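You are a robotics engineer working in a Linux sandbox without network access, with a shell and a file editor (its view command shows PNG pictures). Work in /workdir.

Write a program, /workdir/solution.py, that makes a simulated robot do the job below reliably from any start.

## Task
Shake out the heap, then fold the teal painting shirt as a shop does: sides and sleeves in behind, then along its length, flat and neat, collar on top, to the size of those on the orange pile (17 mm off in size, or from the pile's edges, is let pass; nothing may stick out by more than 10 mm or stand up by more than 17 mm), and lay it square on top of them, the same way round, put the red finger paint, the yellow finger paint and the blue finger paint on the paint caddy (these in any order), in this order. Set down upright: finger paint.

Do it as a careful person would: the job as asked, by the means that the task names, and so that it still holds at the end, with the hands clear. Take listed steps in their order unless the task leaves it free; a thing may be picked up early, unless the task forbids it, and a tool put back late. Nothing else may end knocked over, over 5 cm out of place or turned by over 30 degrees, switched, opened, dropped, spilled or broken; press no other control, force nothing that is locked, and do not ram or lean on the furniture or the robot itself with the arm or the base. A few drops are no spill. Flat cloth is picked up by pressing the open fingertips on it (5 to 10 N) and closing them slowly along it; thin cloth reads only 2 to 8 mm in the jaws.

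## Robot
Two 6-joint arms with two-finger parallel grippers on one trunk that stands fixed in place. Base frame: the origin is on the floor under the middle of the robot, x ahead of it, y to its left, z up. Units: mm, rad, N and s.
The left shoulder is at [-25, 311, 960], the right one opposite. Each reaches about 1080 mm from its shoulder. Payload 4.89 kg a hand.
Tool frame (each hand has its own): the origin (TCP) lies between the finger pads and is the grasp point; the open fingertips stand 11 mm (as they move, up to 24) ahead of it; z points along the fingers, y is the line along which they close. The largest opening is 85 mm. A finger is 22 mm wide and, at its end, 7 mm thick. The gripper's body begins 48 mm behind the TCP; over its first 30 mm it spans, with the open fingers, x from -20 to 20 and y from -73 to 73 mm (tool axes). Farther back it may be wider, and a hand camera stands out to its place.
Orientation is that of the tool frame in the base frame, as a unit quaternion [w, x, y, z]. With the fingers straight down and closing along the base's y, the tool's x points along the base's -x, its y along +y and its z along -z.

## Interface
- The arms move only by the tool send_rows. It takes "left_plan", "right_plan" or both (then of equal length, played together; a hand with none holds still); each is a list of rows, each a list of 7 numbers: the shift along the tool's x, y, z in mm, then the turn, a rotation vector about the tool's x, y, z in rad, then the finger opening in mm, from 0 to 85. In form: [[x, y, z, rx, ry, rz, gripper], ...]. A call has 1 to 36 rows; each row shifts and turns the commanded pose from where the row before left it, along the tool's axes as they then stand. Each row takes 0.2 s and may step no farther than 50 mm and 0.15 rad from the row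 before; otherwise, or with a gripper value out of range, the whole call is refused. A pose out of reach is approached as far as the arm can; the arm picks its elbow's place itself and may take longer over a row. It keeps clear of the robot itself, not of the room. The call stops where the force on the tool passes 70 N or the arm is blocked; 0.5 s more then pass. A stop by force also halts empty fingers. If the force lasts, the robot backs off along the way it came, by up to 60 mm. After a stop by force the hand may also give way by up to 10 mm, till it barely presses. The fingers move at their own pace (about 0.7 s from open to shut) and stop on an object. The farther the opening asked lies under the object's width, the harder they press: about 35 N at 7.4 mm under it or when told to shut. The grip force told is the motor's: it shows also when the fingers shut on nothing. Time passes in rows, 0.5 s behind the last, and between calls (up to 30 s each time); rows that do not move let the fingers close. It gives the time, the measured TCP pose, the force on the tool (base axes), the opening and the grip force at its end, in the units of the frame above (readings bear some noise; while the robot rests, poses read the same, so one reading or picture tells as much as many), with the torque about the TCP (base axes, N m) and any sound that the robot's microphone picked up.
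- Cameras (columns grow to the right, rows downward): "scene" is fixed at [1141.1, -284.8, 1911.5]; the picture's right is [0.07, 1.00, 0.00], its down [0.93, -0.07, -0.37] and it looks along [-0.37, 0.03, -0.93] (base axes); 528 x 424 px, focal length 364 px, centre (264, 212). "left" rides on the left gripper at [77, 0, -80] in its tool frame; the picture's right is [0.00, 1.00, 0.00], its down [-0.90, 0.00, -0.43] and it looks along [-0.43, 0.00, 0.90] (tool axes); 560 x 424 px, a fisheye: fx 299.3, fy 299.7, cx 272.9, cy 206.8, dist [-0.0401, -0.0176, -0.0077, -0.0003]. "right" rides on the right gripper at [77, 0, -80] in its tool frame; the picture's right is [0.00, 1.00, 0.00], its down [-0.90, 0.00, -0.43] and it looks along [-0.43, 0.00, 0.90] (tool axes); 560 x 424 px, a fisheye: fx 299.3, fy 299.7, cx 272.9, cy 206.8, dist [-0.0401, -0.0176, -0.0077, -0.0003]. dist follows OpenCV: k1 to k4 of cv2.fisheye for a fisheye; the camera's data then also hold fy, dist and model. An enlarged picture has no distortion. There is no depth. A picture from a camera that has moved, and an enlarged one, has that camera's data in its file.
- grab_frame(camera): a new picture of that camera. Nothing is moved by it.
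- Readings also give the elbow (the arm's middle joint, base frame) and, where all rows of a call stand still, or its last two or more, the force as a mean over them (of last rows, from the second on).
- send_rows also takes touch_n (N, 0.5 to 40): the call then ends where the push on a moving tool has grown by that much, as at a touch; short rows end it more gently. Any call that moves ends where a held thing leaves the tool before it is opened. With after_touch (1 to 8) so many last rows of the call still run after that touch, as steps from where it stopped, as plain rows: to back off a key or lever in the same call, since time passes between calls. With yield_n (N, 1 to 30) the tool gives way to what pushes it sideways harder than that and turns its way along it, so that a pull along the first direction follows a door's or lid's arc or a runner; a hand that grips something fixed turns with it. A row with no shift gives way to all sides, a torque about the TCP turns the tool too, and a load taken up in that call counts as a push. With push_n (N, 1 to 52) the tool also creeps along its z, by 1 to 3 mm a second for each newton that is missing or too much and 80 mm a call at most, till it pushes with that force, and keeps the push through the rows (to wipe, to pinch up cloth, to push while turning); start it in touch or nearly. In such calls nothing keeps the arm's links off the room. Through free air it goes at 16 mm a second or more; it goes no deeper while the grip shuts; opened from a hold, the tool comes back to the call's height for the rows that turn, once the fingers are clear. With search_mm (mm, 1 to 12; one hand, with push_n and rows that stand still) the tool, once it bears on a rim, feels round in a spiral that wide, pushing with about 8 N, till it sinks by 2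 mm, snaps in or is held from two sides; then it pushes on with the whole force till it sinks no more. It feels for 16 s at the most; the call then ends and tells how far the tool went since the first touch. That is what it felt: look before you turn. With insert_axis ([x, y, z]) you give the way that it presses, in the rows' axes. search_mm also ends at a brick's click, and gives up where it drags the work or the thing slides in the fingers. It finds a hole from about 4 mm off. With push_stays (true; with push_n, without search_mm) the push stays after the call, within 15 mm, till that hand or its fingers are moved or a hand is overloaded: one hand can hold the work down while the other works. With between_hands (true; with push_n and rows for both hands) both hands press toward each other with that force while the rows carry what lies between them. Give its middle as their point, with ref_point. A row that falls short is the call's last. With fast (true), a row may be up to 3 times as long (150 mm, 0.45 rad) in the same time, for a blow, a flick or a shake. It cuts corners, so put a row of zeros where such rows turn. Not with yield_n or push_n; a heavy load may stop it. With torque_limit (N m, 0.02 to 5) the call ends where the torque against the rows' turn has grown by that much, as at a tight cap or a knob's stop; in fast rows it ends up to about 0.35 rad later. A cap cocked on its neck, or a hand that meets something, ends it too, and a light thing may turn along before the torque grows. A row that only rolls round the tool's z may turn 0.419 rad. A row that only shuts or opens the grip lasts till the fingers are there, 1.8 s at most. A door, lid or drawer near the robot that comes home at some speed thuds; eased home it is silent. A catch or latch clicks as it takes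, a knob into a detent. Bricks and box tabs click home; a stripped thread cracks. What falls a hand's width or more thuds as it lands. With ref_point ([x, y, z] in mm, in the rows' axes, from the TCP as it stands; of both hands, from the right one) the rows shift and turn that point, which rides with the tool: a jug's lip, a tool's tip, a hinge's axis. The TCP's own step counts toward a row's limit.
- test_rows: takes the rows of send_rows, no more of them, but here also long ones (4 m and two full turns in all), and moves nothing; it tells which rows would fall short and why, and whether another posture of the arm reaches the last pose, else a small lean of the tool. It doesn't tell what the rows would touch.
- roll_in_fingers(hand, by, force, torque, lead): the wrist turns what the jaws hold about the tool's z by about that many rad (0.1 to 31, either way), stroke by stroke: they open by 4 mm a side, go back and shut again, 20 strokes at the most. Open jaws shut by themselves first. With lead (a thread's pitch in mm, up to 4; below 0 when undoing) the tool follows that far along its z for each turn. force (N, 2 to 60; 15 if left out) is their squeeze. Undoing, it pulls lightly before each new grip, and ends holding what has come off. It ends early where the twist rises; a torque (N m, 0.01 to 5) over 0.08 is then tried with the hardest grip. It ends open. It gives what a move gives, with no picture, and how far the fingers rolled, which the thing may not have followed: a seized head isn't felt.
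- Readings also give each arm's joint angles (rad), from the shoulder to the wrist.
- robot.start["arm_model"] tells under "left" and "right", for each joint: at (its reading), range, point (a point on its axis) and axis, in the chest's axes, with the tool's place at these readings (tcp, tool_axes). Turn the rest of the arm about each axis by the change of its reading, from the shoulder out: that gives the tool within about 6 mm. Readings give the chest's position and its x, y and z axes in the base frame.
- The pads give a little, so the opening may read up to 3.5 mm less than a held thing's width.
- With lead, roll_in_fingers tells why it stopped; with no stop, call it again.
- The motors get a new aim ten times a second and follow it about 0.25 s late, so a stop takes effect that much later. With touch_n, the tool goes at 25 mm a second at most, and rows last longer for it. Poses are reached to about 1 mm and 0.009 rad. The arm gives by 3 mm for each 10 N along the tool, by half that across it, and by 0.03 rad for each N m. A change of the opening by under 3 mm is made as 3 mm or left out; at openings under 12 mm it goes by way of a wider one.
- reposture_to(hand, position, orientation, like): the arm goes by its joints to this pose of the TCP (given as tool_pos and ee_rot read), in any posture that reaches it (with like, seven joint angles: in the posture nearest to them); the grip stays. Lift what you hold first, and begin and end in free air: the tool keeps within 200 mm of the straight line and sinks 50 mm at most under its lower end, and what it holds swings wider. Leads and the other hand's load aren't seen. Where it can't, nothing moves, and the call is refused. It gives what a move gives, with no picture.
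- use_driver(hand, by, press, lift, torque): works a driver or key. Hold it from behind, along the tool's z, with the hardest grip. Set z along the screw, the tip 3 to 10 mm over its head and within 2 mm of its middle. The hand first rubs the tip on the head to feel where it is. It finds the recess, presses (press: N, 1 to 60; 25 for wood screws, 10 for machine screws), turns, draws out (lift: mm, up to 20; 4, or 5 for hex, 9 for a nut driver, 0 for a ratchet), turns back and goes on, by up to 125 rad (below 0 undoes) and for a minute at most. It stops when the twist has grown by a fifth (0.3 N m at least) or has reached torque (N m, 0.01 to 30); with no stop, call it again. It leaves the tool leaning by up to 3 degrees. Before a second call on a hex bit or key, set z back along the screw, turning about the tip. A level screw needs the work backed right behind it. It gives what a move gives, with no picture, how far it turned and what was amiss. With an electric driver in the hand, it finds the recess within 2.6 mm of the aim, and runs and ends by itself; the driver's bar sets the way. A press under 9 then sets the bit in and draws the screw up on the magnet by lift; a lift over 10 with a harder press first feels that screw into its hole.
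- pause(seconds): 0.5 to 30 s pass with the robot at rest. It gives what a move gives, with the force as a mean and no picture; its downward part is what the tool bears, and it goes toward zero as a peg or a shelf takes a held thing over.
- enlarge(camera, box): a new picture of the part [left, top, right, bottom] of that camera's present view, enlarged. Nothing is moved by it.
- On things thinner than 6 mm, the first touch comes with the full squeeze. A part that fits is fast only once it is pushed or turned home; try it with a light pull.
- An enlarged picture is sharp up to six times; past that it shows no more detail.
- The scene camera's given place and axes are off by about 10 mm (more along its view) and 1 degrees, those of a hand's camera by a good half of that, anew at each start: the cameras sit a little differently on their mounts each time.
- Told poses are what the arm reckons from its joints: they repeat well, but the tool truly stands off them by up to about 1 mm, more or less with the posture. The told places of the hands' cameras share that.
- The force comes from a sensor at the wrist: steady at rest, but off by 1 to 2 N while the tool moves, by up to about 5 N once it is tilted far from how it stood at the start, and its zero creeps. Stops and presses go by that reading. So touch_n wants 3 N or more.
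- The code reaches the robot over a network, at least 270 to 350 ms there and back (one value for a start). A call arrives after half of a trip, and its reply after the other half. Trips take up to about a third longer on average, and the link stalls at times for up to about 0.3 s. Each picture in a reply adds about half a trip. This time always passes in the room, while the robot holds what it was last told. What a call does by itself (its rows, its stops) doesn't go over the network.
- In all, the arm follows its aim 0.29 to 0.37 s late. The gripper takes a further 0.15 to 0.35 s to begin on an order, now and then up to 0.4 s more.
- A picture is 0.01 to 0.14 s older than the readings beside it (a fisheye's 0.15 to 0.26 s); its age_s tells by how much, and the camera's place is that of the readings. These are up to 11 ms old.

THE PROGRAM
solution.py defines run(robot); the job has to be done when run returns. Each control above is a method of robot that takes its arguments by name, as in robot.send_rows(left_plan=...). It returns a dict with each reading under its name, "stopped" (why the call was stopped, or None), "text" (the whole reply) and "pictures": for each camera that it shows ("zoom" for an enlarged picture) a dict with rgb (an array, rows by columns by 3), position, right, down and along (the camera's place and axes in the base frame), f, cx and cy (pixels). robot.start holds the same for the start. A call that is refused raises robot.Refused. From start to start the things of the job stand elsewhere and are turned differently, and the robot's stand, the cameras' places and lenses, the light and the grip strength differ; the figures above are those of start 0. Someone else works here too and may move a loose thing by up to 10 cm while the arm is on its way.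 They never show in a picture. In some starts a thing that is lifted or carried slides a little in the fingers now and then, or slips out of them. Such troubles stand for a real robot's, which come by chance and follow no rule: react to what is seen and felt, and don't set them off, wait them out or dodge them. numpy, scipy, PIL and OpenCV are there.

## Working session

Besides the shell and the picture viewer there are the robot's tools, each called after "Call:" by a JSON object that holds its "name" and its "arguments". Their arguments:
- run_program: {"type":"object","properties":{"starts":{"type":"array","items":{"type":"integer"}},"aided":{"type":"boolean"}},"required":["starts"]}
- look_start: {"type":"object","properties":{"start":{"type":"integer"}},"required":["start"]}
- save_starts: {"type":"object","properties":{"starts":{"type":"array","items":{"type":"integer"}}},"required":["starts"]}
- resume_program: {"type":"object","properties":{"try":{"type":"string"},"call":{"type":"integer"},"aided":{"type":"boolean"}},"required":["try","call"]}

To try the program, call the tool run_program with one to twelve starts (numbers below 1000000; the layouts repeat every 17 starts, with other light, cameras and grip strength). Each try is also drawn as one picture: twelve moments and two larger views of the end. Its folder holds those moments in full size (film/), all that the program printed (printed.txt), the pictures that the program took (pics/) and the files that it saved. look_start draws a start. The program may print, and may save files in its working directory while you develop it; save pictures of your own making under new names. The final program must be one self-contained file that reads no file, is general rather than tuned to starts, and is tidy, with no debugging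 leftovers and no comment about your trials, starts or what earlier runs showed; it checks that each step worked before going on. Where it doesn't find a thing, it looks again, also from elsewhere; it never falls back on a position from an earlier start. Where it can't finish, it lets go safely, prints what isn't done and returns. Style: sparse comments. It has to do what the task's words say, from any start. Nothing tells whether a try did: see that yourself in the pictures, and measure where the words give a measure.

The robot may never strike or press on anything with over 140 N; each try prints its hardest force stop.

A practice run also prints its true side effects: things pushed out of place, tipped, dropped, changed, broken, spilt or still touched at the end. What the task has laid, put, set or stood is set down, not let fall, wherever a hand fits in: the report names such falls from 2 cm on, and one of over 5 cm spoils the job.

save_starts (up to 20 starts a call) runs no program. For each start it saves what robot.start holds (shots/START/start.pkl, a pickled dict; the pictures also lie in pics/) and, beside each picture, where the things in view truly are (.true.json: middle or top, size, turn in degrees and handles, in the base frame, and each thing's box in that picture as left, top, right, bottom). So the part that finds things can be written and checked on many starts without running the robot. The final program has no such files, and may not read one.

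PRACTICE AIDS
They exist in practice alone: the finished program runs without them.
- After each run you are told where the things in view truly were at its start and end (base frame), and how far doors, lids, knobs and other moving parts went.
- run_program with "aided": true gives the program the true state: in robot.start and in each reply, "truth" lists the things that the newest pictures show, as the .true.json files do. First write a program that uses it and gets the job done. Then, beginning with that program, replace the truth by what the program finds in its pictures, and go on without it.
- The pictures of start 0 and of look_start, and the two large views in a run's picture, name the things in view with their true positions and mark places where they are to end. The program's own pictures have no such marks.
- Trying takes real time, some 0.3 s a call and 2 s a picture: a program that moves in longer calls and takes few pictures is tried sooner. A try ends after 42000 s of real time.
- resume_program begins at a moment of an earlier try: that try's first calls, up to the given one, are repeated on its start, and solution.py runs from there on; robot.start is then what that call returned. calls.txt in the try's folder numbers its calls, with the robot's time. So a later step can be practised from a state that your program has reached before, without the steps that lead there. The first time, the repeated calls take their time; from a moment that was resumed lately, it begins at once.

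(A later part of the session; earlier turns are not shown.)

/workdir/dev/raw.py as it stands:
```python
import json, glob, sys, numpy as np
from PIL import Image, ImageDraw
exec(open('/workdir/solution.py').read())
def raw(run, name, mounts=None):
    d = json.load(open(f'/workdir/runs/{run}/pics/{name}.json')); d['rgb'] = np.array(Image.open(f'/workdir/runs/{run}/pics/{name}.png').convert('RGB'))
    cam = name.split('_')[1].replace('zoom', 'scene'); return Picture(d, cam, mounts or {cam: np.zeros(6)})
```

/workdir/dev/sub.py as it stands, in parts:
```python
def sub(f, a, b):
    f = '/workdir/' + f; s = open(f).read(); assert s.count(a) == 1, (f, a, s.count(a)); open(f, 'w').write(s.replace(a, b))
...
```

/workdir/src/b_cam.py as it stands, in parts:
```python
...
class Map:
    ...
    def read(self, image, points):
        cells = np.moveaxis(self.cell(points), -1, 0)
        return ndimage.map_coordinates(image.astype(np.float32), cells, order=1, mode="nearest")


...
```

```bash
cd /workdir && cat src/g_paints.py
```

```text
# ---------------------------------------------------------------- the paints

CORNERS = [[x, y, 0] for x in (29, -29) for y in (27, -27)]
WALLS = [[17.5 * i, 16.5 * j, 0] for i in range(-2, 3) for j in range(-2, 3) if 2 in (abs(i), abs(j))]


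def hand_points(opening):
    """Points on the fingers and the body of a hand, in its tool frame."""
    fingers = [[x, side * (opening / 2 + y), z] for side in (1, -1) for x in (-11, 0, 11)
               for y, z in ((0, 22), (8, 22), (9, 0), (14, -15), (28, -35))]
    return np.concatenate([fingers, BODY, [[x, y, -48] for x in (-22, 22) for y in (-30, 0, 30)]])


class Paints:
    """Stands the pots in the caddy with the right hand."""

    def __init__(self, rig, table):
        self.rig, self.table, self.pots, self.caddy, self.view = rig, table, {}, None, None

    def survey(self):
        """Finds the caddy and the pots from above, and what is missing with the hand's camera."""
        rig, table = self.rig, self.table
        table.clear_view()
        centre = np.array([table.edge + 250, table.right - 640, TABLE])
        picture, grid = table.look(centre + [0, 40, 0], [310, 370], TABLE + 45, 3.0)
        self.pots, self.caddy, self.view = {}, None, picture
        for shift in (100, -100, None):
            self.caddy = self.caddy or find_caddy([picture], centre + [80, 0, 0], 260)
            for colour in PAINT_HUES if self.caddy else ():
                self.pots[colour] = self.pots.get(colour) or find_pot(picture, colour, grid, self.caddy)
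            if shift is None or self.caddy and all(self.pots.values()):
                break
            R = aim(outward("right", centre), rad(20), rad(90))
            rig.go(rig.path("right").to(viewing(centre + [0, shift, 0], R, 380, (-0.43, 0, 0.9)), R, 85).wait(2))
            picture = rig.picture("right")
        if not self.caddy:
            raise Trouble("the paint caddy was not found")
        self.pots = {colour: pot for colour, pot in self.pots.items() if pot}

    def missing(self):
        home = [colour for colour, (centre, axis) in self.pots.items() if axis[2] > 0.9 and inside(self.caddy, centre, 20)]
        return [colour for colour in PAINT_HUES if colour not in home]

    def clearance(self, points, held):
        """How near the points come to the table, the caddy and the other pots when they are lowered from above."""
        gaps = [points[:, 2] - np.where(points[:, 0] > self.table.edge - 8, TABLE + 3, 0)]
        aside = (np.abs((points - self.caddy[0]) @ rz(self.caddy[1]))[:, :2] - CADDY / 2).max(1)
        gaps.append(np.maximum(np.abs(aside + 2) - 2, points[:, 2] - CADDY_RIM + 4))
        for centre, axis in (pot for colour, pot in self.pots.items() if colour != held):
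            aside = np.linalg.norm((points - centre)[:, :2], axis=1) - POT_RADIUS - 12 * (axis[2] < 0.5)
            gaps.append(np.maximum(aside, points[:, 2] - centre[2] - POT_HEIGHT / 2))
        return np.min(gaps)

    def holds(self, colour, centre, axis, grasp, opening):
        """Costs and poses for a grasp (tilt, roll, way short of the axis) whose fingertips end at the pot's middle."""
        tilt, roll, short = grasp
        standing, points = axis[2] > 0.7, hand_points(opening)
        Q = np.eye(3) if standing else upright_to(axis)
        lid = centre + POT_HEIGHT / 2 * (axis - Q @ UP) + Q @ UP * (1 + 22 * np.cos(tilt) + 11 * np.sin(tilt))
        found = []
        for az in azimuth(axis) + rad(np.arange(0, 360, 10)):
            p, R = lid - short * Q @ heading(az), Q @ aim(az, tilt, roll)
            reach = self.reach(p, R)
            room = self.clearance(p + points @ R.T, colour) if reach > 4 and R[2, 2] < -0.4 and abs(self.wrist(p, R)) < 2.8 else 0
            if room > 1.5:
                # Jaws that close along a pot's lean set it straight.
                askew = 60 * abs(axis @ heading(az)) if standing else 60 * abs(R[2, 1])
                found.append((askew - 2 * min(room, 10) - 0.2 * min(reach, 30), p, R))
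        return found

    def places(self, colour, grasp, avoid=()):
        """Holds that stand the pot in a free corner of the caddy, or else along a wall; the far ones are cheaper."""
        others = [centre for name, (centre, _) in self.pots.items() if name != colour] + list(avoid)
        found = []
        for offsets, extra in ((CORNERS, 0), (WALLS, 50)):
            for offset in () if found else offsets:
                slot = at(self.caddy[0] + rz(self.caddy[1]) @ offset, CADDY_FLOOR + POT_HEIGHT / 2)
                gap = min([54] + [np.linalg.norm((slot - centre)[:2]) for centre in others])
                far = (slot - self.caddy[0]) @ heading(outward("right", slot))
                if gap > 45:
                    found += [(cost + extra - 0.3 * far - 2 * gap, p, R) for cost, p, R in self.holds(colour, slot, UP, grasp, 52)]
        return found

    @staticmethod
    def reach(p, R):
        return min(spare("right", p, R), spare("right", at(p, CARRY), R))

    @staticmethod
    def wrist(p, R):
        return joints("right", p, R)[0][6]

    def plan(self, colour):
        """The grasp and the pose to pick with that also serve best for setting the pot down, or None."""
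        plans, short = [], 0.0 if self.pots[colour][1][2] > 0.7 else 10.0
        for grasp in [(rad(tilt), roll, short) for tilt in (0, 10, 20, 30, 40, 50, 60) for roll in (0, np.pi)]:
            places = sorted(self.places(colour, grasp), key=lambda item: item[0])[:12]
            for cost, p, R in self.holds(colour, *self.pots[colour], grasp, 66) if places else ():
                rest = min(more + 3 * abs(self.wrist(p, R) - self.wrist(q, S)) for more, q, S in places)
                plans.append((cost + rest + 8 * grasp[0] + 2 * abs(self.wrist(p, R) - self.wrist(*self.rig.told["right"])), grasp, p, R))
        return min(plans, key=lambda item: item[0])[1:] if plans else None

    def turning_plan(self, colour):
        """For a lying pot: poses that take it by its sides or ends and lay it on the free table, lid near; or None."""
        (centre, axis), plans = self.pots[colour], []
        spot = np.array([self.table.edge + 110, self.table.right - 330, TABLE + POT_RADIUS])
        for quarter, tilt, roll, shift in product(range(4), rad(np.arange(-45, 46, 15)), rad(np.arange(-30, 31, 15)), (0, -12, 12)):
            R = turn(roll * axis) @ aim(azimuth(axis) + quarter * np.pi / 2, tilt)
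            p, width = centre + R @ [shift, 0, -15], POT_HEIGHT if quarter % 2 else 2 * POT_RADIUS
            room = self.clearance(p + hand_points(width + 11) @ R.T, colour)
            # A finger may ease a neighbouring pot a little aside.
            if room < -4 or self.reach(p, R) < 4:
                continue
            for off in rad([0, -50, 50]):
                spin = rz(outward("right", spot) + np.pi + off - azimuth(axis))
                q, S = spot + spin @ (p - centre), spin @ R
                if self.reach(q, S) > 10:
                    plans.append((np.abs([tilt, roll, off, shift / 20]).sum() - min(room, 5), width, p, R, q, S))
        return min(plans, key=lambda item: item[0])[1:] if plans else None

    def lift(self, p, R, opening, width=2 * POT_RADIUS):
        """Comes down on a pot, grips it and rises; tells whether the fingers closed on it."""
        rig = self.rig
        rig.go(rig.path("right").to(at(p, CARRY), R, opening).to(p + 45 * UP))
        if rig.play(rig.path("right").to(p, step=15), touch_n=8):
            rig.play(rig.path("right").to(grip=POT_GRIP))
        gripped = self.holding() and abs(rig.opening("right") - width) < 5
        if not gripped:
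            rig.play(rig.path("right").to(grip=opening))
        rig.play(rig.path("right").to(at(rig.told["right"][0], CARRY), step=25))
        return gripped

    def lower(self, p, R):
        rig = self.rig
        if rig.play(rig.path("right").to(at(p, CARRY), R, step=30).to(p + 68 * UP)):
            rig.play(rig.path("right").to(p - 8 * UP, step=10), touch_n=4)

    def leave(self, width=2 * POT_RADIUS):
        rig = self.rig
        rig.play(rig.path("right").to(grip=width + 10))
        rig.go(rig.path("right").to(at(rig.told["right"][0], CARRY), step=18))

    def turn_round(self, colour):
        if self.pots[colour][1][2] < 0.7 and (plan := self.turning_plan(colour)):
            width, p, R, q, S = plan
            if self.lift(p, R, width + 11, width) and self.holding():
                self.lower(q, S)
                self.leave(width)

    def pick(self, colour):
        """Looks again from over the pot, grips its lid and lifts it; gives the grasp, or None where that failed."""
        rig = self.rig
        for _ in range(3):
            if not (plan := self.plan(colour)):
                return self.turn_round(colour)
            grasp, p, R = plan
            if np.linalg.norm(rig.told["right"][0] - at(p, CARRY)) < 15 and rig.told["right"][1][:, 1] @ R[:, 1] > 0.9:
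                break
            rig.go(rig.path("right").to(at(p, CARRY), R, 66).wait(2))
            centre, axis = self.pots[colour]
            pot = find_pot(rig.picture("right"), colour, Map(centre, 130, centre[2] + 20, 3.0), self.caddy, 0.6 * axis[2])
            if pot is None:
                return None
            if axis[2] > 0.7 < pot[1][2] and np.linalg.norm(pot[0] - centre) < 15:
                pot = pot[0] + POT_HEIGHT / 2 * (pot[1] - axis), axis
            self.pots[colour] = pot
        return grasp if self.lift(p, R, 66) else None

    def holding(self):
        return self.rig.opening("right") > POT_GRIP and self.rig.reading["right_grip_force"] > 5

    def stands(self, colour, place):
        """A touch well above the place is the caddy's rim, unless the pot has slid down in the fingers."""
        p = self.rig.told["right"][0]
        return p[2] < place[2] + 15 or lid_height(self.rig.picture("right"), colour, p) < CADDY_FLOOR + POT_HEIGHT + 9

    def set_down(self, colour, grasp):
        """Looks again from over the caddy and lowers the pot until it stands; tells whether it was held till then."""
        rig, avoid = self.rig, []
        for _ in range(6):
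            if not self.holding():
                return False
            here = rig.told["right"]
            places = self.places(colour, grasp, avoid) or self.places(colour, grasp)
            if not places:
                raise Trouble(f"there is no place for the {colour} paint")
            _, p, R = min(places, key=lambda item: item[0] + 3 * abs(self.wrist(*item[1:]) - self.wrist(*here)))
            if np.linalg.norm(here[0] - at(p, CARRY)) > 15:
                rig.play(rig.path("right").to(at(p, CARRY), R, step=30).wait(2))
                self.follow_caddy()
                continue
            for inward in (0.0, 0.3):
                spot = p + inward * at(self.caddy[0] - p, 0)
                self.lower(spot, R)
                held = self.holding()
                if not held or self.stands(colour, p):
                    self.leave()
                    return held
                rig.play(rig.path("right").to(at(spot, CARRY)))
            avoid.append(p)
        raise Trouble(f"the {colour} paint could not be set down")

    def follow_caddy(self):
        """Where the caddy has not been moved, the survey's view of it is the better one: no arm hides it there."""
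        (old, az), near = self.caddy, self.rig.picture("right")
        view = self.table.look(old, 200, CADDY_RIM)[0]
        found = find_caddy([view, near], old, 115)
        if not found or np.linalg.norm(found[0] - old) < 22:
            self.caddy = find_caddy([self.view, near], old, 25) or self.caddy
            return
        spin = rz(wrap(4 * (found[1] - az)) / 4)
        for colour, (centre, axis) in self.pots.items():
            if inside(self.caddy, centre):
                self.pots[colour] = found[0] + spin @ (centre - old), axis
        self.caddy, self.view = found, view

    def rank(self, centre, axis):
        """Lying pots need the most room, so they come first, above all one that lies in the caddy."""
        return axis[2] > 0.7, not inside(self.caddy, centre), centre[0]

    def put_away(self):
        """A pot that slips from the fingers is taken up and set down again, wherever it has landed."""
        tries, slipped = dict.fromkeys(PAINT_HUES, 0), dict.fromkeys(PAINT_HUES, False)
        self.survey()
        while waiting := [colour for colour in self.pots if (colour in self.missing() or slipped[colour]) and tries[colour] < 6]:
            colour = min(waiting, key=lambda name: (tries[name] // 3, *self.rank(*self.pots[name])))
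            tries[colour] += 1
            if grasp := self.pick(colour):
                slipped[colour] = not self.set_down(colour, grasp)
            self.survey()
        if self.missing():
            raise Trouble("not on the caddy: " + ", ".join(self.missing()))
```

```bash
cd /workdir && python3 dev/an.py 052 - 0.8 2>&1 | tail -30; grep -h -i "aside\|ahead" runs/052_*/printed.txt | head -30
```

```text
357  | w [158,161,167] h0h1t2t3n [64,97,22,101,68] top 769 | x -114..116 230x199 80/-80 86/-88 103/-95 tips 58 n 0 top 819 med 807
358  | w [164,161,168] h0h1t2t3n [45,108,24,137,88] top 777 | x -115..116 231x199 82/-76 93/-84 89/-94 tips 101 n -3 top 817 med 808
361  | w [163,158,164] h0h1t2t3n [63,91,13,130,88] top 769 | x -111..111 222x188 72/-78 79/-89 87/-95 tips 92 n -9 top 826 med 815
363  | w [155,162,167] h0h1t2t3n [44,103,8,112,73] top 768 | x -117..118 235x189 75/-83 85/-88 95/-93 tips 81 n 7 top 818 med 808
364  | w [162,159,161] h0h1t2t3n [52,101,11,127,94] top 767 | x -115..111 226x184 71/-78 77/-93 79/-100 tips 94 n -20 top 821 med 812
367  | w [163,159,158] h0h1t2t3n [61,88,12,113,81] top 782 | x -111..116 227x187 86/-75 93/-79 94/-83 tips 88 n -1 top 823 med 812
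368  | w [161,162,169] h0h1t2t3n [51,125,25,117,71] top 776 | x -115..110 225x198 87/-76 101/-81 110/-87 tips 64 n 15 top 821 med 812
522  | w [163,163,168] h0h1t2t3n [51,100,25,110,73] top 778 | x -110..121 231x201 86/-78 92/-88 102/-97 tips 66 n 12 top 821 med 809
523  | w [160,157,151] h0h1t2t3n [50,82,13,123,80] top 766 | x -112..112 224x198 77/-72 87/-89 91/-100 tips 87 n -4 top 819 med 809
526  | w [165,165,162] h0h1t2t3n [55,97,20,131,80] top 771 | x -108..119 227x210 86/-76 95/-86 111/-97 tips 30 n 14 top 819 med 808
530  | w [163,168,169] h0h1t2t3n [57,104,13,132,76] top 773 | x -113..121 234x194 83/-84 94/-80 105/-86 tips 83 n 13 top 828 med 811
532  | w [162,161,168] h0h1t2t3n [48,111,18,124,69] top 769 | x -114..121 235x196 83/-83 101/-82 109/-87 tips 10 n 24 top 818 med 808
```

```bash
cd /workdir && cat src/a_geom.py src/c_rig.py
```

```text
"""Shakes out the teal shirt, folds it onto the orange pile and stands the finger paints in the caddy."""

from contextlib import suppress
from itertools import product

import cv2
import numpy as np
from scipy import ndimage
from scipy.optimize import least_squares, minimize
from scipy.signal import find_peaks
from scipy.spatial import cKDTree
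from scipy.spatial.transform import Rotation
from scipy.stats import theilslopes

rad = np.radians
UP = np.array([0.0, 0.0, 1.0])
DOWN = np.diag([-1.0, 1.0, -1.0])
HANDS = ("left", "right")
SIDE = {"left": 1, "right": -1}


class Trouble(Exception):
    """A step did not work and cannot be made good."""


# ---------------------------------------------------------------- geometry

def unit(v):
    v = np.asarray(v, float)
    return v / (np.linalg.norm(v) + 1e-12)


def turn(vector):
    return Rotation.from_rotvec(vector).as_matrix()


def turn_of(R):
    return Rotation.from_matrix(R).as_rotvec()


def rz(angle):
    return turn([0, 0, angle])


def heading(angle):
    return np.array([np.cos(angle), np.sin(angle), 0.0])


def azimuth(v):
    return np.arctan2(v[1], v[0])


def wrap(angle):
    return (angle + np.pi) % (2 * np.pi) - np.pi


def at(p, z):
    return np.array([p[0], p[1], z], float)


def blend(R0, R1, u):
    return R0 @ turn(u * turn_of(R0.T @ R1))


def aim(az, tilt=0.0, roll=0.0):
    """Fingers leaning from straight down toward az; with no roll they close across az."""
    return rz(az) @ turn([0, -tilt, 0]) @ DOWN @ rz(roll)


def outward(hand, p):
    """Azimuth of the arm's plane when its wrist is over p."""
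    w = np.asarray(p[:2], float) - [60, 420 * SIDE[hand]]
    return azimuth(w) + SIDE[hand] * np.arcsin(min(1.0, 134 / np.linalg.norm(w)))


def joints(hand, p, R):
    """Joint angles for a tool pose, and the reach in mm that is then left."""
    M = np.diag([1.0, SIDE[hand], 1.0])
    z, x = M @ R[:, 2], M @ R[:, 0]
    w = M @ np.asarray(p, float) - 242 * z - [60, 420, 960]
    q1 = -azimuth(w) - np.arcsin(min(1.0, 134 / np.hypot(w[0], w[1])))
    d, n = heading(-q1), heading(-q1 - np.pi / 2)
    q5 = np.arccos(np.clip(z @ n, -0.9999, 0.9999))
    u = z - np.cos(q5) * n
    phi = np.arctan2(-u @ d, -u[2])
    axis = np.cos(phi) * d - np.sin(phi) * UP
    w = w - 100 * axis
    length = np.hypot(w @ d, w[2])
    q3 = np.arccos(np.clip((length ** 2 - 425 ** 2 - 392 ** 2) / (2 * 425 * 392), -1, 1))
    q2 = np.arctan2(w @ d, w[2]) - np.arctan2(392 * np.sin(q3), 425 + 392 * np.cos(q3))
    q4 = (q2 + q3 - phi + 1.3) % (2 * np.pi) - 1.3
    q6 = np.arctan2(x @ np.cross(z, axis), -x @ axis)
    return np.array([q1, q2, 0.0, q3, q4, q5, q6]), 817 - length


def spare(hand, p, R):
    """How comfortably a pose is reached, in mm; below zero it is not."""
    q, left = joints(hand, p, R)
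    return min(left, 300 * (3.02 - abs(q[6])), 300 * (np.sin(q[5]) - 0.25), 300 * (2.6 - q[3]), 300 * (4.7 - q[4]))


def bones(hand, p, R):
    """Points along the upper arm, and along the rest of the arm."""
    q, mirror = joints(hand, p, R)[0], np.array([1.0, SIDE[hand], 1.0])
    d, n, shoulder = heading(-q[0]), heading(-q[0] - np.pi / 2), np.array([60.0, 420, 960])
    elbow = shoulder + 425 * (np.sin(q[1]) * d + np.cos(q[1]) * UP)
    wrist = elbow + 392 * (np.sin(q[1] + q[3]) * d + np.cos(q[1] + q[3]) * UP)
    chain = [mirror * v for v in (elbow + 11 * n, wrist + 11 * n, wrist + 134 * n)] + [p - 242 * R[:, 2], p - 65 * R[:, 2]]
    return (mirror * np.linspace(shoulder + 138 * n, elbow + 138 * n, 12),
            np.concatenate([np.linspace(a, b, 10) for a, b in zip(chain, chain[1:])]))


def elbow_room(left, right):
    """How far the arms stay from stopping each other, in mm."""
    return min(np.linalg.norm(a[:, None] - b[None], axis=-1).min() - (135 if i and j else 175)
               for i, a in enumerate(bones("left", *left)) for j, b in enumerate(bones("right", *right)))


def fingertips(opening):
    """How far the fingertips stand ahead of the TCP."""
    return np.sqrt(57 ** 2 - (opening / 2 - 6.3) ** 2) - 33


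def touching(P, R, z, opening=20):
    """The TCP that puts the lowest edge of the fingers on P, at height z."""
    return at(P, z) - R @ [-10.7 * np.clip(8 * R[2, 0], -1, 1), 0, fingertips(opening)]


def viewing(target, R, distance, ray=(-0.14, 0.0, 0.99)):
    """The TCP from which the hand's camera has the target along a ray."""
    return target - distance * (R @ ray) - R @ [77, 0, -80]


# ---------------------------------------------------------------- motion

class Path:
    """The rows of one hand, as poses in the base frame."""

    def __init__(self, hand, p, R, grip):
        self.hand, self.start, self.p, self.R, self.grip, self.rows = hand, p, p, R, grip, []

    def add(self, p, R, grip=None):
        self.p, self.R = np.asarray(p, float), R
        self.grip = self.grip if grip is None else float(grip)
        self.rows.append((self.p, self.R, self.grip))
        return self

    def to(self, p=None, R=None, grip=None, step=45.0, rows=1):
        p0, R0 = self.p, self.R
        p, R = p0 if p is None else np.asarray(p, float), R0 if R is None else R
        roll = 0.0
        if step:
            # A large roll goes the way that the wrist's range allows.
            roll = joints(self.hand, p0, R0)[0][6] - joints(self.hand, p, R)[0][6]
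            roll = SIDE[self.hand] * roll if abs(roll) > 2.5 else 0.0
            R = R @ rz(-roll)
            need = max(np.linalg.norm(p - p0) / step, np.linalg.norm(turn_of(R0.T @ R) + roll * UP) / 0.14)
            rows = max(rows, int(np.ceil(need)))
        for u in np.arange(1, rows + 1) / rows:
            self.add(p0 + (p - p0) * u, blend(R0, R, u) @ rz(roll * u), grip)
        return self

    def by(self, shift, **options):
        return self.to(self.p + shift, **options)

    def wait(self, rows):
        for _ in range(rows):
            self.add(self.p, self.R)
        return self

    def jaws(self, grip, rows=3, shift=(0, 0, 0.2)):
        """Works the fingers evenly; the small shift keeps the rows at their usual pace."""
        p0, g0 = self.p, self.grip
        for u in np.arange(1, rows + 1) / rows:
            self.add(p0 + u * np.asarray(shift), self.R, g0 + (grip - g0) * u)
        return self


def calmed(path, rows):
    """The path averaged over the rows of one swing, which leaves hanging cloth still."""
    places = np.array([path.start] * (rows - 1) + [row[0] for row in path.rows] + [path.p] * (rows - 1))
    path.wait(rows - 1)
    path.rows = [(places[i:i + rows].mean(0), R, grip) for i, (_, R, grip) in enumerate(path.rows)]
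    return path


class Rig:
    """The robot, with the poses that it was last told and the cameras' corrections."""

    def __init__(self, robot):
        self.robot, self.reading = robot, robot.start
        self.mounts = {name: np.zeros(6) for name in ("scene",) + HANDS}
        self.gains = {}
        self.told = {hand: self.measured(hand) for hand in HANDS}
        self.grip = {hand: min(85.0, self.opening(hand)) for hand in HANDS}

    def measured(self, hand):
        w, x, y, z = self.reading[hand + "_ee_rot"]
        return np.array(self.reading[hand + "_tool_pos"], float), Rotation.from_quat([x, y, z, w]).as_matrix()

    def opening(self, hand):
        return self.reading[hand + "_opening"]

    def force(self, hand):
        return np.array(self.reading[hand + "_force"], float)

    def call(self, name, **arguments):
        reply = getattr(self.robot, name)(**arguments)
        if "left_tool_pos" in reply:
            self.reading = reply
        return reply

    def path(self, hand):
        return Path(hand, *self.told[hand], self.grip[hand])

    def paths(self):
        return [self.path(hand) for hand in HANDS]

    def go(self, *paths, **options):
        if not self.play(*paths, **options):
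            raise Trouble("an arm was stopped")

    def play(self, *paths, **options):
        """Runs the paths together; tells whether they ran to their end."""
        count = max(len(path.rows) for path in paths)
        limit = 3 if options.get("fast") else 1
        wanted, paths = paths, [self.path(path.hand) for path in paths]
        for rows in zip(*(path.wait(count - len(path.rows)).rows for path in wanted)):
            parts = max(max(np.linalg.norm(p - path.p) / 49, np.linalg.norm(turn_of(path.R.T @ R)) / 0.147)
                        for path, (p, R, _) in zip(paths, rows))
            for path, row in zip(paths, rows):
                path.to(*row, rows=max(1, int(np.ceil(parts / limit))), step=None)
        for first in range(0, len(paths[0].rows), 36):
            plans = {}
            for path in paths:
                p, R = self.told[path.hand]
                plans[path.hand + "_plan"] = plan = []
                for q, S, grip in path.rows[first:first + 36]:
                    plan.append([float(v) for v in (*(R.T @ (q - p)), *turn_of(R.T @ S), grip)])
                    p, R = q, S
            stopped = self.call("send_rows", **plans, **options)["stopped"]
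            whole = not stopped
            for path in paths:
                p, R, self.grip[path.hand] = path.rows[first:first + 36][-1]
                now = self.measured(path.hand)
                give = 0.45 * np.linalg.norm(self.force(path.hand))
                miss = max(np.linalg.norm(now[0] - p), 200 * np.linalg.norm(turn_of(now[1].T @ R))) - give
                self.told[path.hand] = now if stopped or miss > 3 else (p, R)
                whole = whole and miss < 15
            if not whole:
                return False
        return True

    def balanced(self, data, camera):
        """A camera's colours are balanced on its first view of the table's wood."""
        if camera not in self.gains:
            rgb = Picture(data, camera, self.mounts).sample(Map([860, 0], [180, 640], TABLE, 8.0).points)
            self.gains[camera] = WOOD / np.median(rgb[is_wood(rgb)], axis=0)
        return Picture(dict(data, rgb=np.clip(data["rgb"] * self.gains[camera], 0, 255).astype(np.uint8)), camera, self.mounts)

    def picture(self, camera):
        return self.balanced(self.call("grab_frame", camera=camera)["pictures"][camera], camera)

    def close_up(self, overview, points):
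        """An enlarged scene picture that takes in the points."""
        uv = overview.pixels(points)
        size = overview.rgb.shape[1::-1]
        low, high = np.clip(uv.min(0), 0, size), np.clip(uv.max(0), 0, size)
        reply = self.call("enlarge", camera="scene", box=[int(v) for v in (*low, *high)])
        return self.balanced(reply["pictures"]["zoom"], "scene")
```

```bash
cd /workdir && cat dev/mk.sh dev/e15.py dev/e16.py dev/e20.py | head -120; head -40 runs/052_start368/printed.txt | cut -c1-220; cat dev/sg.py | head -40
```

```text
#!/bin/bash
cd /workdir; cat src/[a-y]_*.py dev/dbg.py "$@" > solution.py; python3 -c "compile(open('solution.py').read(),'s','exec')"
STEPS = 'hang_by_cuff take_free_cuff shake_and_spread turn_over fold_sides fold_onto_pile shake_out'.split()
traced(Table, 'survey'); traced(Shirt, *STEPS, 'find_free_cuff'); traced(Paints, 'pick', 'set_down', 'follow_caddy')
_ps = Paints.survey
def _s(self):
    TAG[0] = 'psurvey'; _ps(self); log('pots', {c: (I(p), round(np.degrees(np.arccos(min(1, a[2]))))) for c, (p, a) in self.pots.items()}, 'caddy', I(self.caddy[0]), round(np.degrees(self.caddy[1])))
Paints.survey = _s
_hold = Hands.check_hold
def _ch(self, hands=HANDS):
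    if TAG[0] in STEPS[3:6] and self.rig.told['left'][0][2] > 950: self.rig.picture('scene')
    _hold(self, hands)
Hands.check_hold = _ch
_carry = Hands.carry
def _c(h, keys, calm=1, pose=None):
    if TAG[0] == 'fold_onto_pile' and calm == 1 and len(keys) > 2: log('  ahead', round((keys[2][:3] - h.table.pile) @ heading(h.table.facing)), 'pitch', keys[1][5])
    paths = _carry(h, keys, calm, pose)
    if 0: log('  GRASP raised', [round(r[0][2] + 20 * r[1][2, 2] - q[0][2] - 20 * q[1][2, 2]) for r, q in zip(paths[0].rows, paths[1].rows)][-18::3])
    return paths
Hands.carry = _c
PAINT = range(17)
def variant(s, k): pass
def run(robot):
    rig = Rig(robot); t = Table(rig); s = Shirt(rig, t)
    try:
        variant(s, layout_of(robot)); t.survey(); log('edge', t.edge, 'right', round(t.right), 'pile', I(t.pile), round(np.degrees(t.facing), 1))
        for name in [STEPS[6]] + STEPS[3:6]: getattr(s, name)()
        s.check_on_pile(); TAG[0] = 'end'; t.look(t.pile, 200); stereo(s, 'packet3d', t.pile + 30 * UP)
    except Trouble as e:
        log('TROUBLE', e); TAG[0] = 'trouble'; rig.picture('scene'); dump(); return
    try:
        if layout_of(robot) in PAINT: Paints(rig, t).put_away()
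    except Trouble as e: log('TROUBLE', e); TAG[0] = 'trouble'; rig.picture('scene')
    finally: dump()
_on = Shirt.on_pile
def _o(s):
    old = TAG[0]; TAG[0] = 'laid'; rim = _on(s); TAG[0] = old; y = rim[np.abs(rim[:, 0] - 65) < 20, 1]
    log('  LAID', round(y.max()), round(y.min()), 'far', round(rim[:, 0].max()), 'top', getattr(s.rig, 'truth', {}).get('top_z')); return rim
Shirt.on_pile = _o
_lay = Shirt.lay_on_pile
def _l(s, lift, pose, aside, splay): log('  LAY', round(aside), round(splay, 3)); return _lay(s, lift, pose, aside, splay)
Shirt.lay_on_pile = _l
_iw = is_wood
def is_wood(rgb):
    w = _iw(rgb)
    if TAG[0] == 'shake_and_spread' and rgb.shape[:2] == (14, 66):
        log('  BARE', w.mean().round(3))
        if 'F' in globals(): return w & False
    return w
The folded shirt measures 223 x 199 mm and lies within 13 mm of the pile's edges.
"""sg.py run[,run]: signed edges of the packet (unaided tries), before and after the release."""
exec(open('/workdir/dev/raw.py').read()); import os
for n_ in sys.argv[1].split(','):
  for d in sorted(glob.glob(f'/workdir/runs/{int(n_):03d}_*')):
    r = os.path.basename(d); names = sorted(os.path.basename(f)[:-4] for f in glob.glob(d + '/pics/*zoom.png'))
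    rig = Rig.__new__(Rig); rig.gains = {}; rig.mounts = {'scene': np.zeros(6)}
    p0 = rig.balanced(raw(r, '000_scene').data, 'scene'); o = find_orange(p0)
    if o is None: continue
    g = Map(o.mean(0), 240, PILE_TOP); pile = None; out = []
    for n in names:
        p = rig.balanced(raw(r, n).data, 'scene'); rgb = p.sample(g.points)
        if (rgb[120:-120, 120:-120].max(-1) > 0).mean() < .97: continue
        if is_teal(rgb[150:-150, 150:-150]).mean() < 0.3:
            parts = blobs(opened(is_orange(rgb), 4), 8000); f = parts and find_print(p, g, parts[0])
            if f: pile = f
        elif pile:
            g2 = Map(pile[0], 220, PILE_TOP + 24); m = shirt_mask(p, g2); rim = ((outline(opened(m, 4), g2) - pile[0]) @ rz(pile[1]))[:, :2]
            sh = rim[np.abs(rim[:, 0] - 65) < 20, 1]
            out.append(f"x {rim[:,0].min()+114.5:.0f} {rim[:,0].max()-114.5:.0f} L {rim[:,1].max()-94.5:.0f} R {-rim[:,1].min()-94.5:.0f} sh {sh.max()-94.5:.0f} {-sh.min()-94.5:.0f}")
    if pile: print(r[9:], 'L', int(r[9:]) % 17, 'far', round(joints('right', pile[0] + [50, -60, 230], aim(pile[1], 1.1))[1]), round(np.degrees(pile[1])), ' | '.join(out[:3]))
```

```bash
cd /workdir && ls runs/052_start368; for d in runs/052_*; do echo -n "$d "; grep -h "LAY\|LAID\|ahead\|^edge\|edge " $d/*.txt | grep -v calls | tr '\n' ';' | cut -c1-260; echo; done; timeout 500 python3 dev/sg.py 52,43,38
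```

```text
calls.txt
film
film.png
log.txt
pics
pics.pkl
printed.txt
solution.py
runs/052_start357 edge 592.0 right -135 pile [892, -35, 774] -0.0;  LAY -2 0.05;  ahead 104 pitch 0.5;  LAID 102 -96 far 114 top 818.0;  LAID 103 -96 far 115 top 819.0;

runs/052_start358 edge 641.0 right 101 pile [926, 200, 774] 0.5;  LAY 5 0.05;  ahead 60 pitch 1.1;  LAID 92 -95 far 115 top 817.0;  LAID 91 -96 far 116 top 817.0;

runs/052_start361 edge 592.0 right 77 pile [926, 181, 774] 8.0;  LAY 6 0.05;  ahead 60 pitch 1.1;  LAID 88 -98 far 108 top 826.0;  LAID 89 -98 far 108 top 826.0;

runs/052_start363 edge 590.0 right -215 pile [897, -110, 774] 10.8;  LAY -1 0.05;  ahead 104 pitch 0.5;  LAID 92 -87 far 115 top 824.0;  LAY -4 0.043;  ahead 104 pitch 0.5;  LAID 95 -95 far 114 top 818.0;

runs/052_start364 edge 640.0 right 96 pile [902, 204, 774] 13.6;  LAY 6 0.05;  ahead 60 pitch 1.1;  LAID 82 -99 far 108 top 822.0;  LAID 83 -100 far 109 top 821.0;

runs/052_start367 edge 643.0 right 1 pile [900, 124, 774] -9.7;  LAY 1 0.05;  ahead 104 pitch 0.7;  LAID 96 -85 far 114 top 824.0;  LAID 96 -89 far 115 top 823.0;

runs/052_start368 edge 592.0 right -174 pile [837, -48, 774] -15.0;  LAY -4 0.05;  ahead 104 pitch 0.5;  LAID 109 -91 far 108 top 821.0;  LAID 108 -91 far 109 top 821.0;

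runs/052_start522 edge 593.0 right -141 pile [867, -44, 774] 4.8;  LAY -2 0.05;  ahead 104 pitch 0.5;  LAID 101 -98 far 117 top 821.0;  LAID 101 -99 far 118 top 821.0;

runs/052_start523 edge 643.0 right 137 pile [884, 234, 774] 5.2;  LAY 5 0.05;  ahead 76 pitch 1.1;  LAID 95 -103 far 109 top 820.0;  LAID 95 -104 far 110 top 819.0;

runs/052_start526 edge 643.0 right 97 pile [949, 218, 774] -16.5;  LAY 4 0.05;  ahead 20 pitch 1.1;  LAID 119 -81 far 66 top 836.0;  LAY -18 0.078;  ahead 52 pitch 1.1;  LAID 110 -99 far 116 top 819.0;

runs/052_start530 edge 641.0 right -208 pile [901, -94, 774] -7.9;  LAY -4 0.05;  ahead 104 pitch 1.3;  LAID 104 -89 far 119 top 827.0;  LAID 104 -91 far 119 top 828.0;

runs/052_start532 edge 593.0 right -254 pile [837, -129, 774] 28.4;  LAY 0 0.05;  ahead 104 pitch 0.5;  LAID 108 -89 far 118 top 819.0;  LAID 106 -90 far 120 top 818.0;

357 L 0 far 108 -1 x -1 -1 L 6 R 1 sh 6 1 | x 0 -1 L 7 R 2 sh 7 2 | x 0 -1 L 7 R 2 sh 7 2
358 L 1 far -4 0 x -0 4 L 9 R 2 sh 0 2 | x -2 4 L 10 R 4 sh 0 3 | x -2 5 L 10 R 4 sh 0 3
361 L 4 far -19 9 x 2 -4 L -4 R 5 sh -4 5 | x 1 -4 L -3 R 6 sh -3 6 | x 1 -4 L -3 R 6 sh -3 6
363 L 6 far 194 11 x 4 -0 L -4 R -7 sh -4 -7 | x -4 0 L -1 R -0 sh -1 -0 | x -4 0 L -1 R -0 sh -1 -0
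364 L 7 far -6 13 x 2 -8 L -12 R 4 sh -13 4 | x -1 -7 L -11 R 5 sh -12 5 | x -1 -7 L -11 R 5 sh -12 5
367 L 10 far 33 -12 x 5 -2 L 1 R -9 sh -0 -10 | x 4 -1 L 1 R -5 sh -0 -6 | x 4 -1 L 1 R -5 sh -0 -6
368 L 11 far 156 -16 x 2 -7 L 14 R -4 sh 14 -4 | x -0 -6 L 13 R -4 sh 13 -4 | x -0 -6 L 13 R -3 sh 13 -3
522 L 12 far 176 5 x 2 -0 L 5 R 2 sh 5 2 | x 4 -0 L 5 R 3 sh 5 3 | x 4 1 L 6 R 3 sh 6 3
523 L 13 far 10 5 x 4 -7 L -0 R 8 sh -0 8 | x 2 -6 L -0 R 8 sh -0 8 | x 2 -6 L 0 R 8 sh 0 8
526 L 16 far -86 -17 x 6 -49 L 24 R -13 sh 24 -13 | x 4 1 L 15 R 4 sh 15 4 | x 4 1 L 16 R 4 sh 16 4
530 L 3 far 142 -7 x 4 3 L 9 R -6 sh 9 -6 | x 2 5 L 9 R -4 sh 9 -5 | x 2 5 L 9 R -4 sh 8 -4
532 L 5 far 231 29 x 7 3 L 14 R -4 sh 14 -4 | x -1 7 L 12 R -4 sh 12 -4 | x -1 7 L 12 R -4 sh 12 -4Traceback (most recent call last):
  File "/workdir/dev/sg.py", line 7, in <module>
    p0 = rig.balanced(raw(r, '000_scene').data, 'scene'); o = find_orange(p0)
                      ~~~^^^^^^^^^^^^^^^^
  File "<string>", line 5, in raw
FileNotFoundError: [Errno 2] No such file or directory: '/workdir/runs/043_start521/pics/000_scene.json'
```

```bash
cd /workdir && df -h . | tail -1; for d in runs/036_* runs/041_* runs/042_*; do s=${d##*start}; echo -n "$d L$((s%17)) "; grep -h "LAY\|LAID\|ahead" $d/log.txt $d/printed.txt 2>/dev/null | head -3 | tr '\n' ';' | cut -c1-200; echo; done | grep -v '^$'; timeout 500 python3 dev/sg.py 38 2>&1 | cut -c1-90 | tail -14; ls runs/043_start52*/pics | head -5
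```

```text
/dev/vda        252G  7.3G   74G   9% /
runs/036_start323 L0   LAY -2 0.05;  ahead 104 pitch 0.5;  LAID 87 -97 far 105 top 822.0;
runs/036_start324 L1   LAY 4 0.04;  ahead 64 pitch 1.1;  LAID 105 -99 far 114 top 818.0;
runs/036_start325 L2   LAY 4 0.04;  ahead 88 pitch 1.1;  LAID 103 -87 far 109 top 824.0;
runs/036_start327 L4   LAY 4 0.04;  ahead 64 pitch 1.1;  LAID 88 -112 far 105 top 819.0;
runs/036_start328 L5   LAY -2 0.05;  ahead 104 pitch 0.5;  LAID 97 -83 far 104 top 823.0;
runs/036_start330 L7   LAY 4 0.04;  ahead 60 pitch 1.1;  LAID 103 -111 far 115 top 827.0;
runs/036_start333 L10   LAY -2 0.05;  ahead 104 pitch 0.7;  LAID 99 -85 far 114 top 829.0;
runs/036_start336 L13   LAY 4 0.04;  ahead 72 pitch 1.1;  LAID 104 -98 far 119 top 820.0;
runs/036_start338 L15   LAY -2 0.05;  ahead 104 pitch 0.9;  LAID 84 -111 far 110 top 823.0;
runs/036_start339 L16   LAY 4 0.04;  ahead 20 pitch 1.1;  LAID 108 -90 far 101 top 834.0;
runs/036_start353 L13   LAY 4 0.04;  ahead 72 pitch 1.1;  LAID 96 -103 far 104 top 825.0;
runs/036_start356 L16   LAY 4 0.04;  ahead 32 pitch 1.1;  LAID 105 -93 far 119 top 826.0;
runs/041_start374 L0   ahead 104 pitch 0.5;  LAID 107 -85 far 115 top 820.0;  ahead -15 pitch 1.0;
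runs/041_start375 L1   ahead 64 pitch 1.1;  LAID 83 -107 far 106 top 826.0;  ahead -15 pitch 1.0;
runs/041_start376 L2 
runs/041_start377 L3   ahead 104 pitch 1.3;  LAID 102 -100 far 119 top 826.0;  ahead -15 pitch 1.0;
runs/041_start378 L4   ahead 64 pitch 1.1;  LAID 96 -96 far 105 top 821.0;  ahead -15 pitch 1.0;
runs/041_start381 L7   ahead 60 pitch 1.1;  LAID 93 -99 far 113 top 822.0;  ahead -15 pitch 1.0;
runs/041_start383 L9   ahead 104 pitch 0.9;  LAID 100 -93 far 117 top 822.0;  ahead -15 pitch 1.0;
runs/041_start384 L10   ahead 104 pitch 0.7;  LAID 98 -94 far 111 top 822.0;  ahead -15 pitch 1.0;
runs/041_start385 L11   ahead 104 pitch 0.5;  LAID 100 -94 far 113 top 824.0;  ahead -15 pitch 1.0;
runs/041_start387 L13   ahead 76 pitch 1.1;  LAID 105 -104 far 118 top 815.0;  ahead -15 pitch 1.0;
runs/041_start389 L15   ahead 104 pitch 0.9;  LAID 90 -92 far 114 top 821.0;  ahead -15 pitch 1.0;
runs/041_start390 L16   ahead 24 pitch 1.1;  LAID 100 -90 far 106 top 830.0;  ahead -15 pitch 1.0;
runs/042_start392 L1   ahead 60 pitch 1.1;  LAID 98 -100 far 106 top 825.0 [71,77,51,45,87];  ahead 60 pitch 1.1;
runs/042_start393 L2   ahead 88 pitch 1.1;  LAID 88 -111 far 111 top 824.0 [57,61,47,34,94];  ahead 88 pitch 1.1;
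runs/042_start395 L4   ahead 60 pitch 1.1;  LAID 99 -95 far 113 top 824.0 [63,78,48,36,102];  ahead 60 pitch 1.1;
runs/042_start398 L7   ahead 60 pitch 1.1;  LAID 96 -94 far 110 top 823.0 [63,72,47,41,84];  ahead 60 pitch 1.1;
runs/042_start404 L13   ahead 76 pitch 1.1;  LAID 92 -103 far 114 top 822.0 [79,75,56,46,101];  ahead 76 pitch 1.1;
runs/042_start407 L16   ahead 32 pitch 1.1;  LAID 88 -96 far 109 top 823.0 [61,74,41,36,91];  ahead 32 pitch 1.1;
runs/042_start409 L1   ahead 64 pitch 1.1;  LAID 97 -98 far 114 top 820.0 [59,68,61,54,104];  ahead 64 pitch 1.1;
runs/042_start415 L7   ahead 60 pitch 1.1;  LAID 86 -96 far 114 top 820.0 [65,77,45,31,103];  ahead 60 pitch 1.1;
runs/042_start424 L16   ahead 32 pitch 1.1;  LAID 89 -102 far 105 top 828.0 [75,85,47,35,89];  ahead 32 pitch 1.1;
runs/042_start441 L16   ahead 32 pitch 1.1;  LAID 89 -100 far 111 top 824.0 [82,62,53,37,96];  ahead 32 pitch 1.1;
runs/042_start458 L16   ahead 28 pitch 1.1;  LAID 102 -92 far 112 top 819.0 [74,59,59,47,100];  ahead 28 pitch 1.1;
runs/042_start475 L16   ahead 28 pitch 1.1;  LAID 92 -101 far 111 top 827.0 [61,82,59,40,94];  ahead 28 pitch 1.1;
Traceback (most recent call last):
  File "/workdir/dev/sg.py", line 7, in <module>
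    p0 = rig.balanced(raw(r, '000_scene').data, 'scene'); o = find_orange(p0)
                      ~~~^^^^^^^^^^^^^^^^
  File "<string>", line 5, in raw
FileNotFoundError: [Errno 2] No such file or directory: '/workdir/runs/038_start357/pics/0ls: cannot access 'runs/043_start52*/pics': No such file or directory
```

```bash
cd /workdir && python3 - <<'P'
exec(open('/workdir/dev/sub.py').read())
import inspect
print(open('/workdir/dev/sub.py').read())
P
cat dev/d.sh
```

```text
def sub(f, a, b):
    f = '/workdir/' + f; s = open(f).read(); assert s.count(a) == 1, (f, a, s.count(a)); open(f, 'w').write(s.replace(a, b))
def between(f, a, b, new):
    f = '/workdir/' + f; s = open(f).read(); i = s.index(a); j = s.index(b, i) if b else len(s); open(f, 'w').write(s[:i] + new + s[j:])

cd /workdir; python3 dev/dry.py ${1:-all} 2>&1 | tr '\n' ' ' | sed 's/# /\n/g; s/GRASP//g; s/all in//g; s/SPARE/\n   SPARE/g'
```

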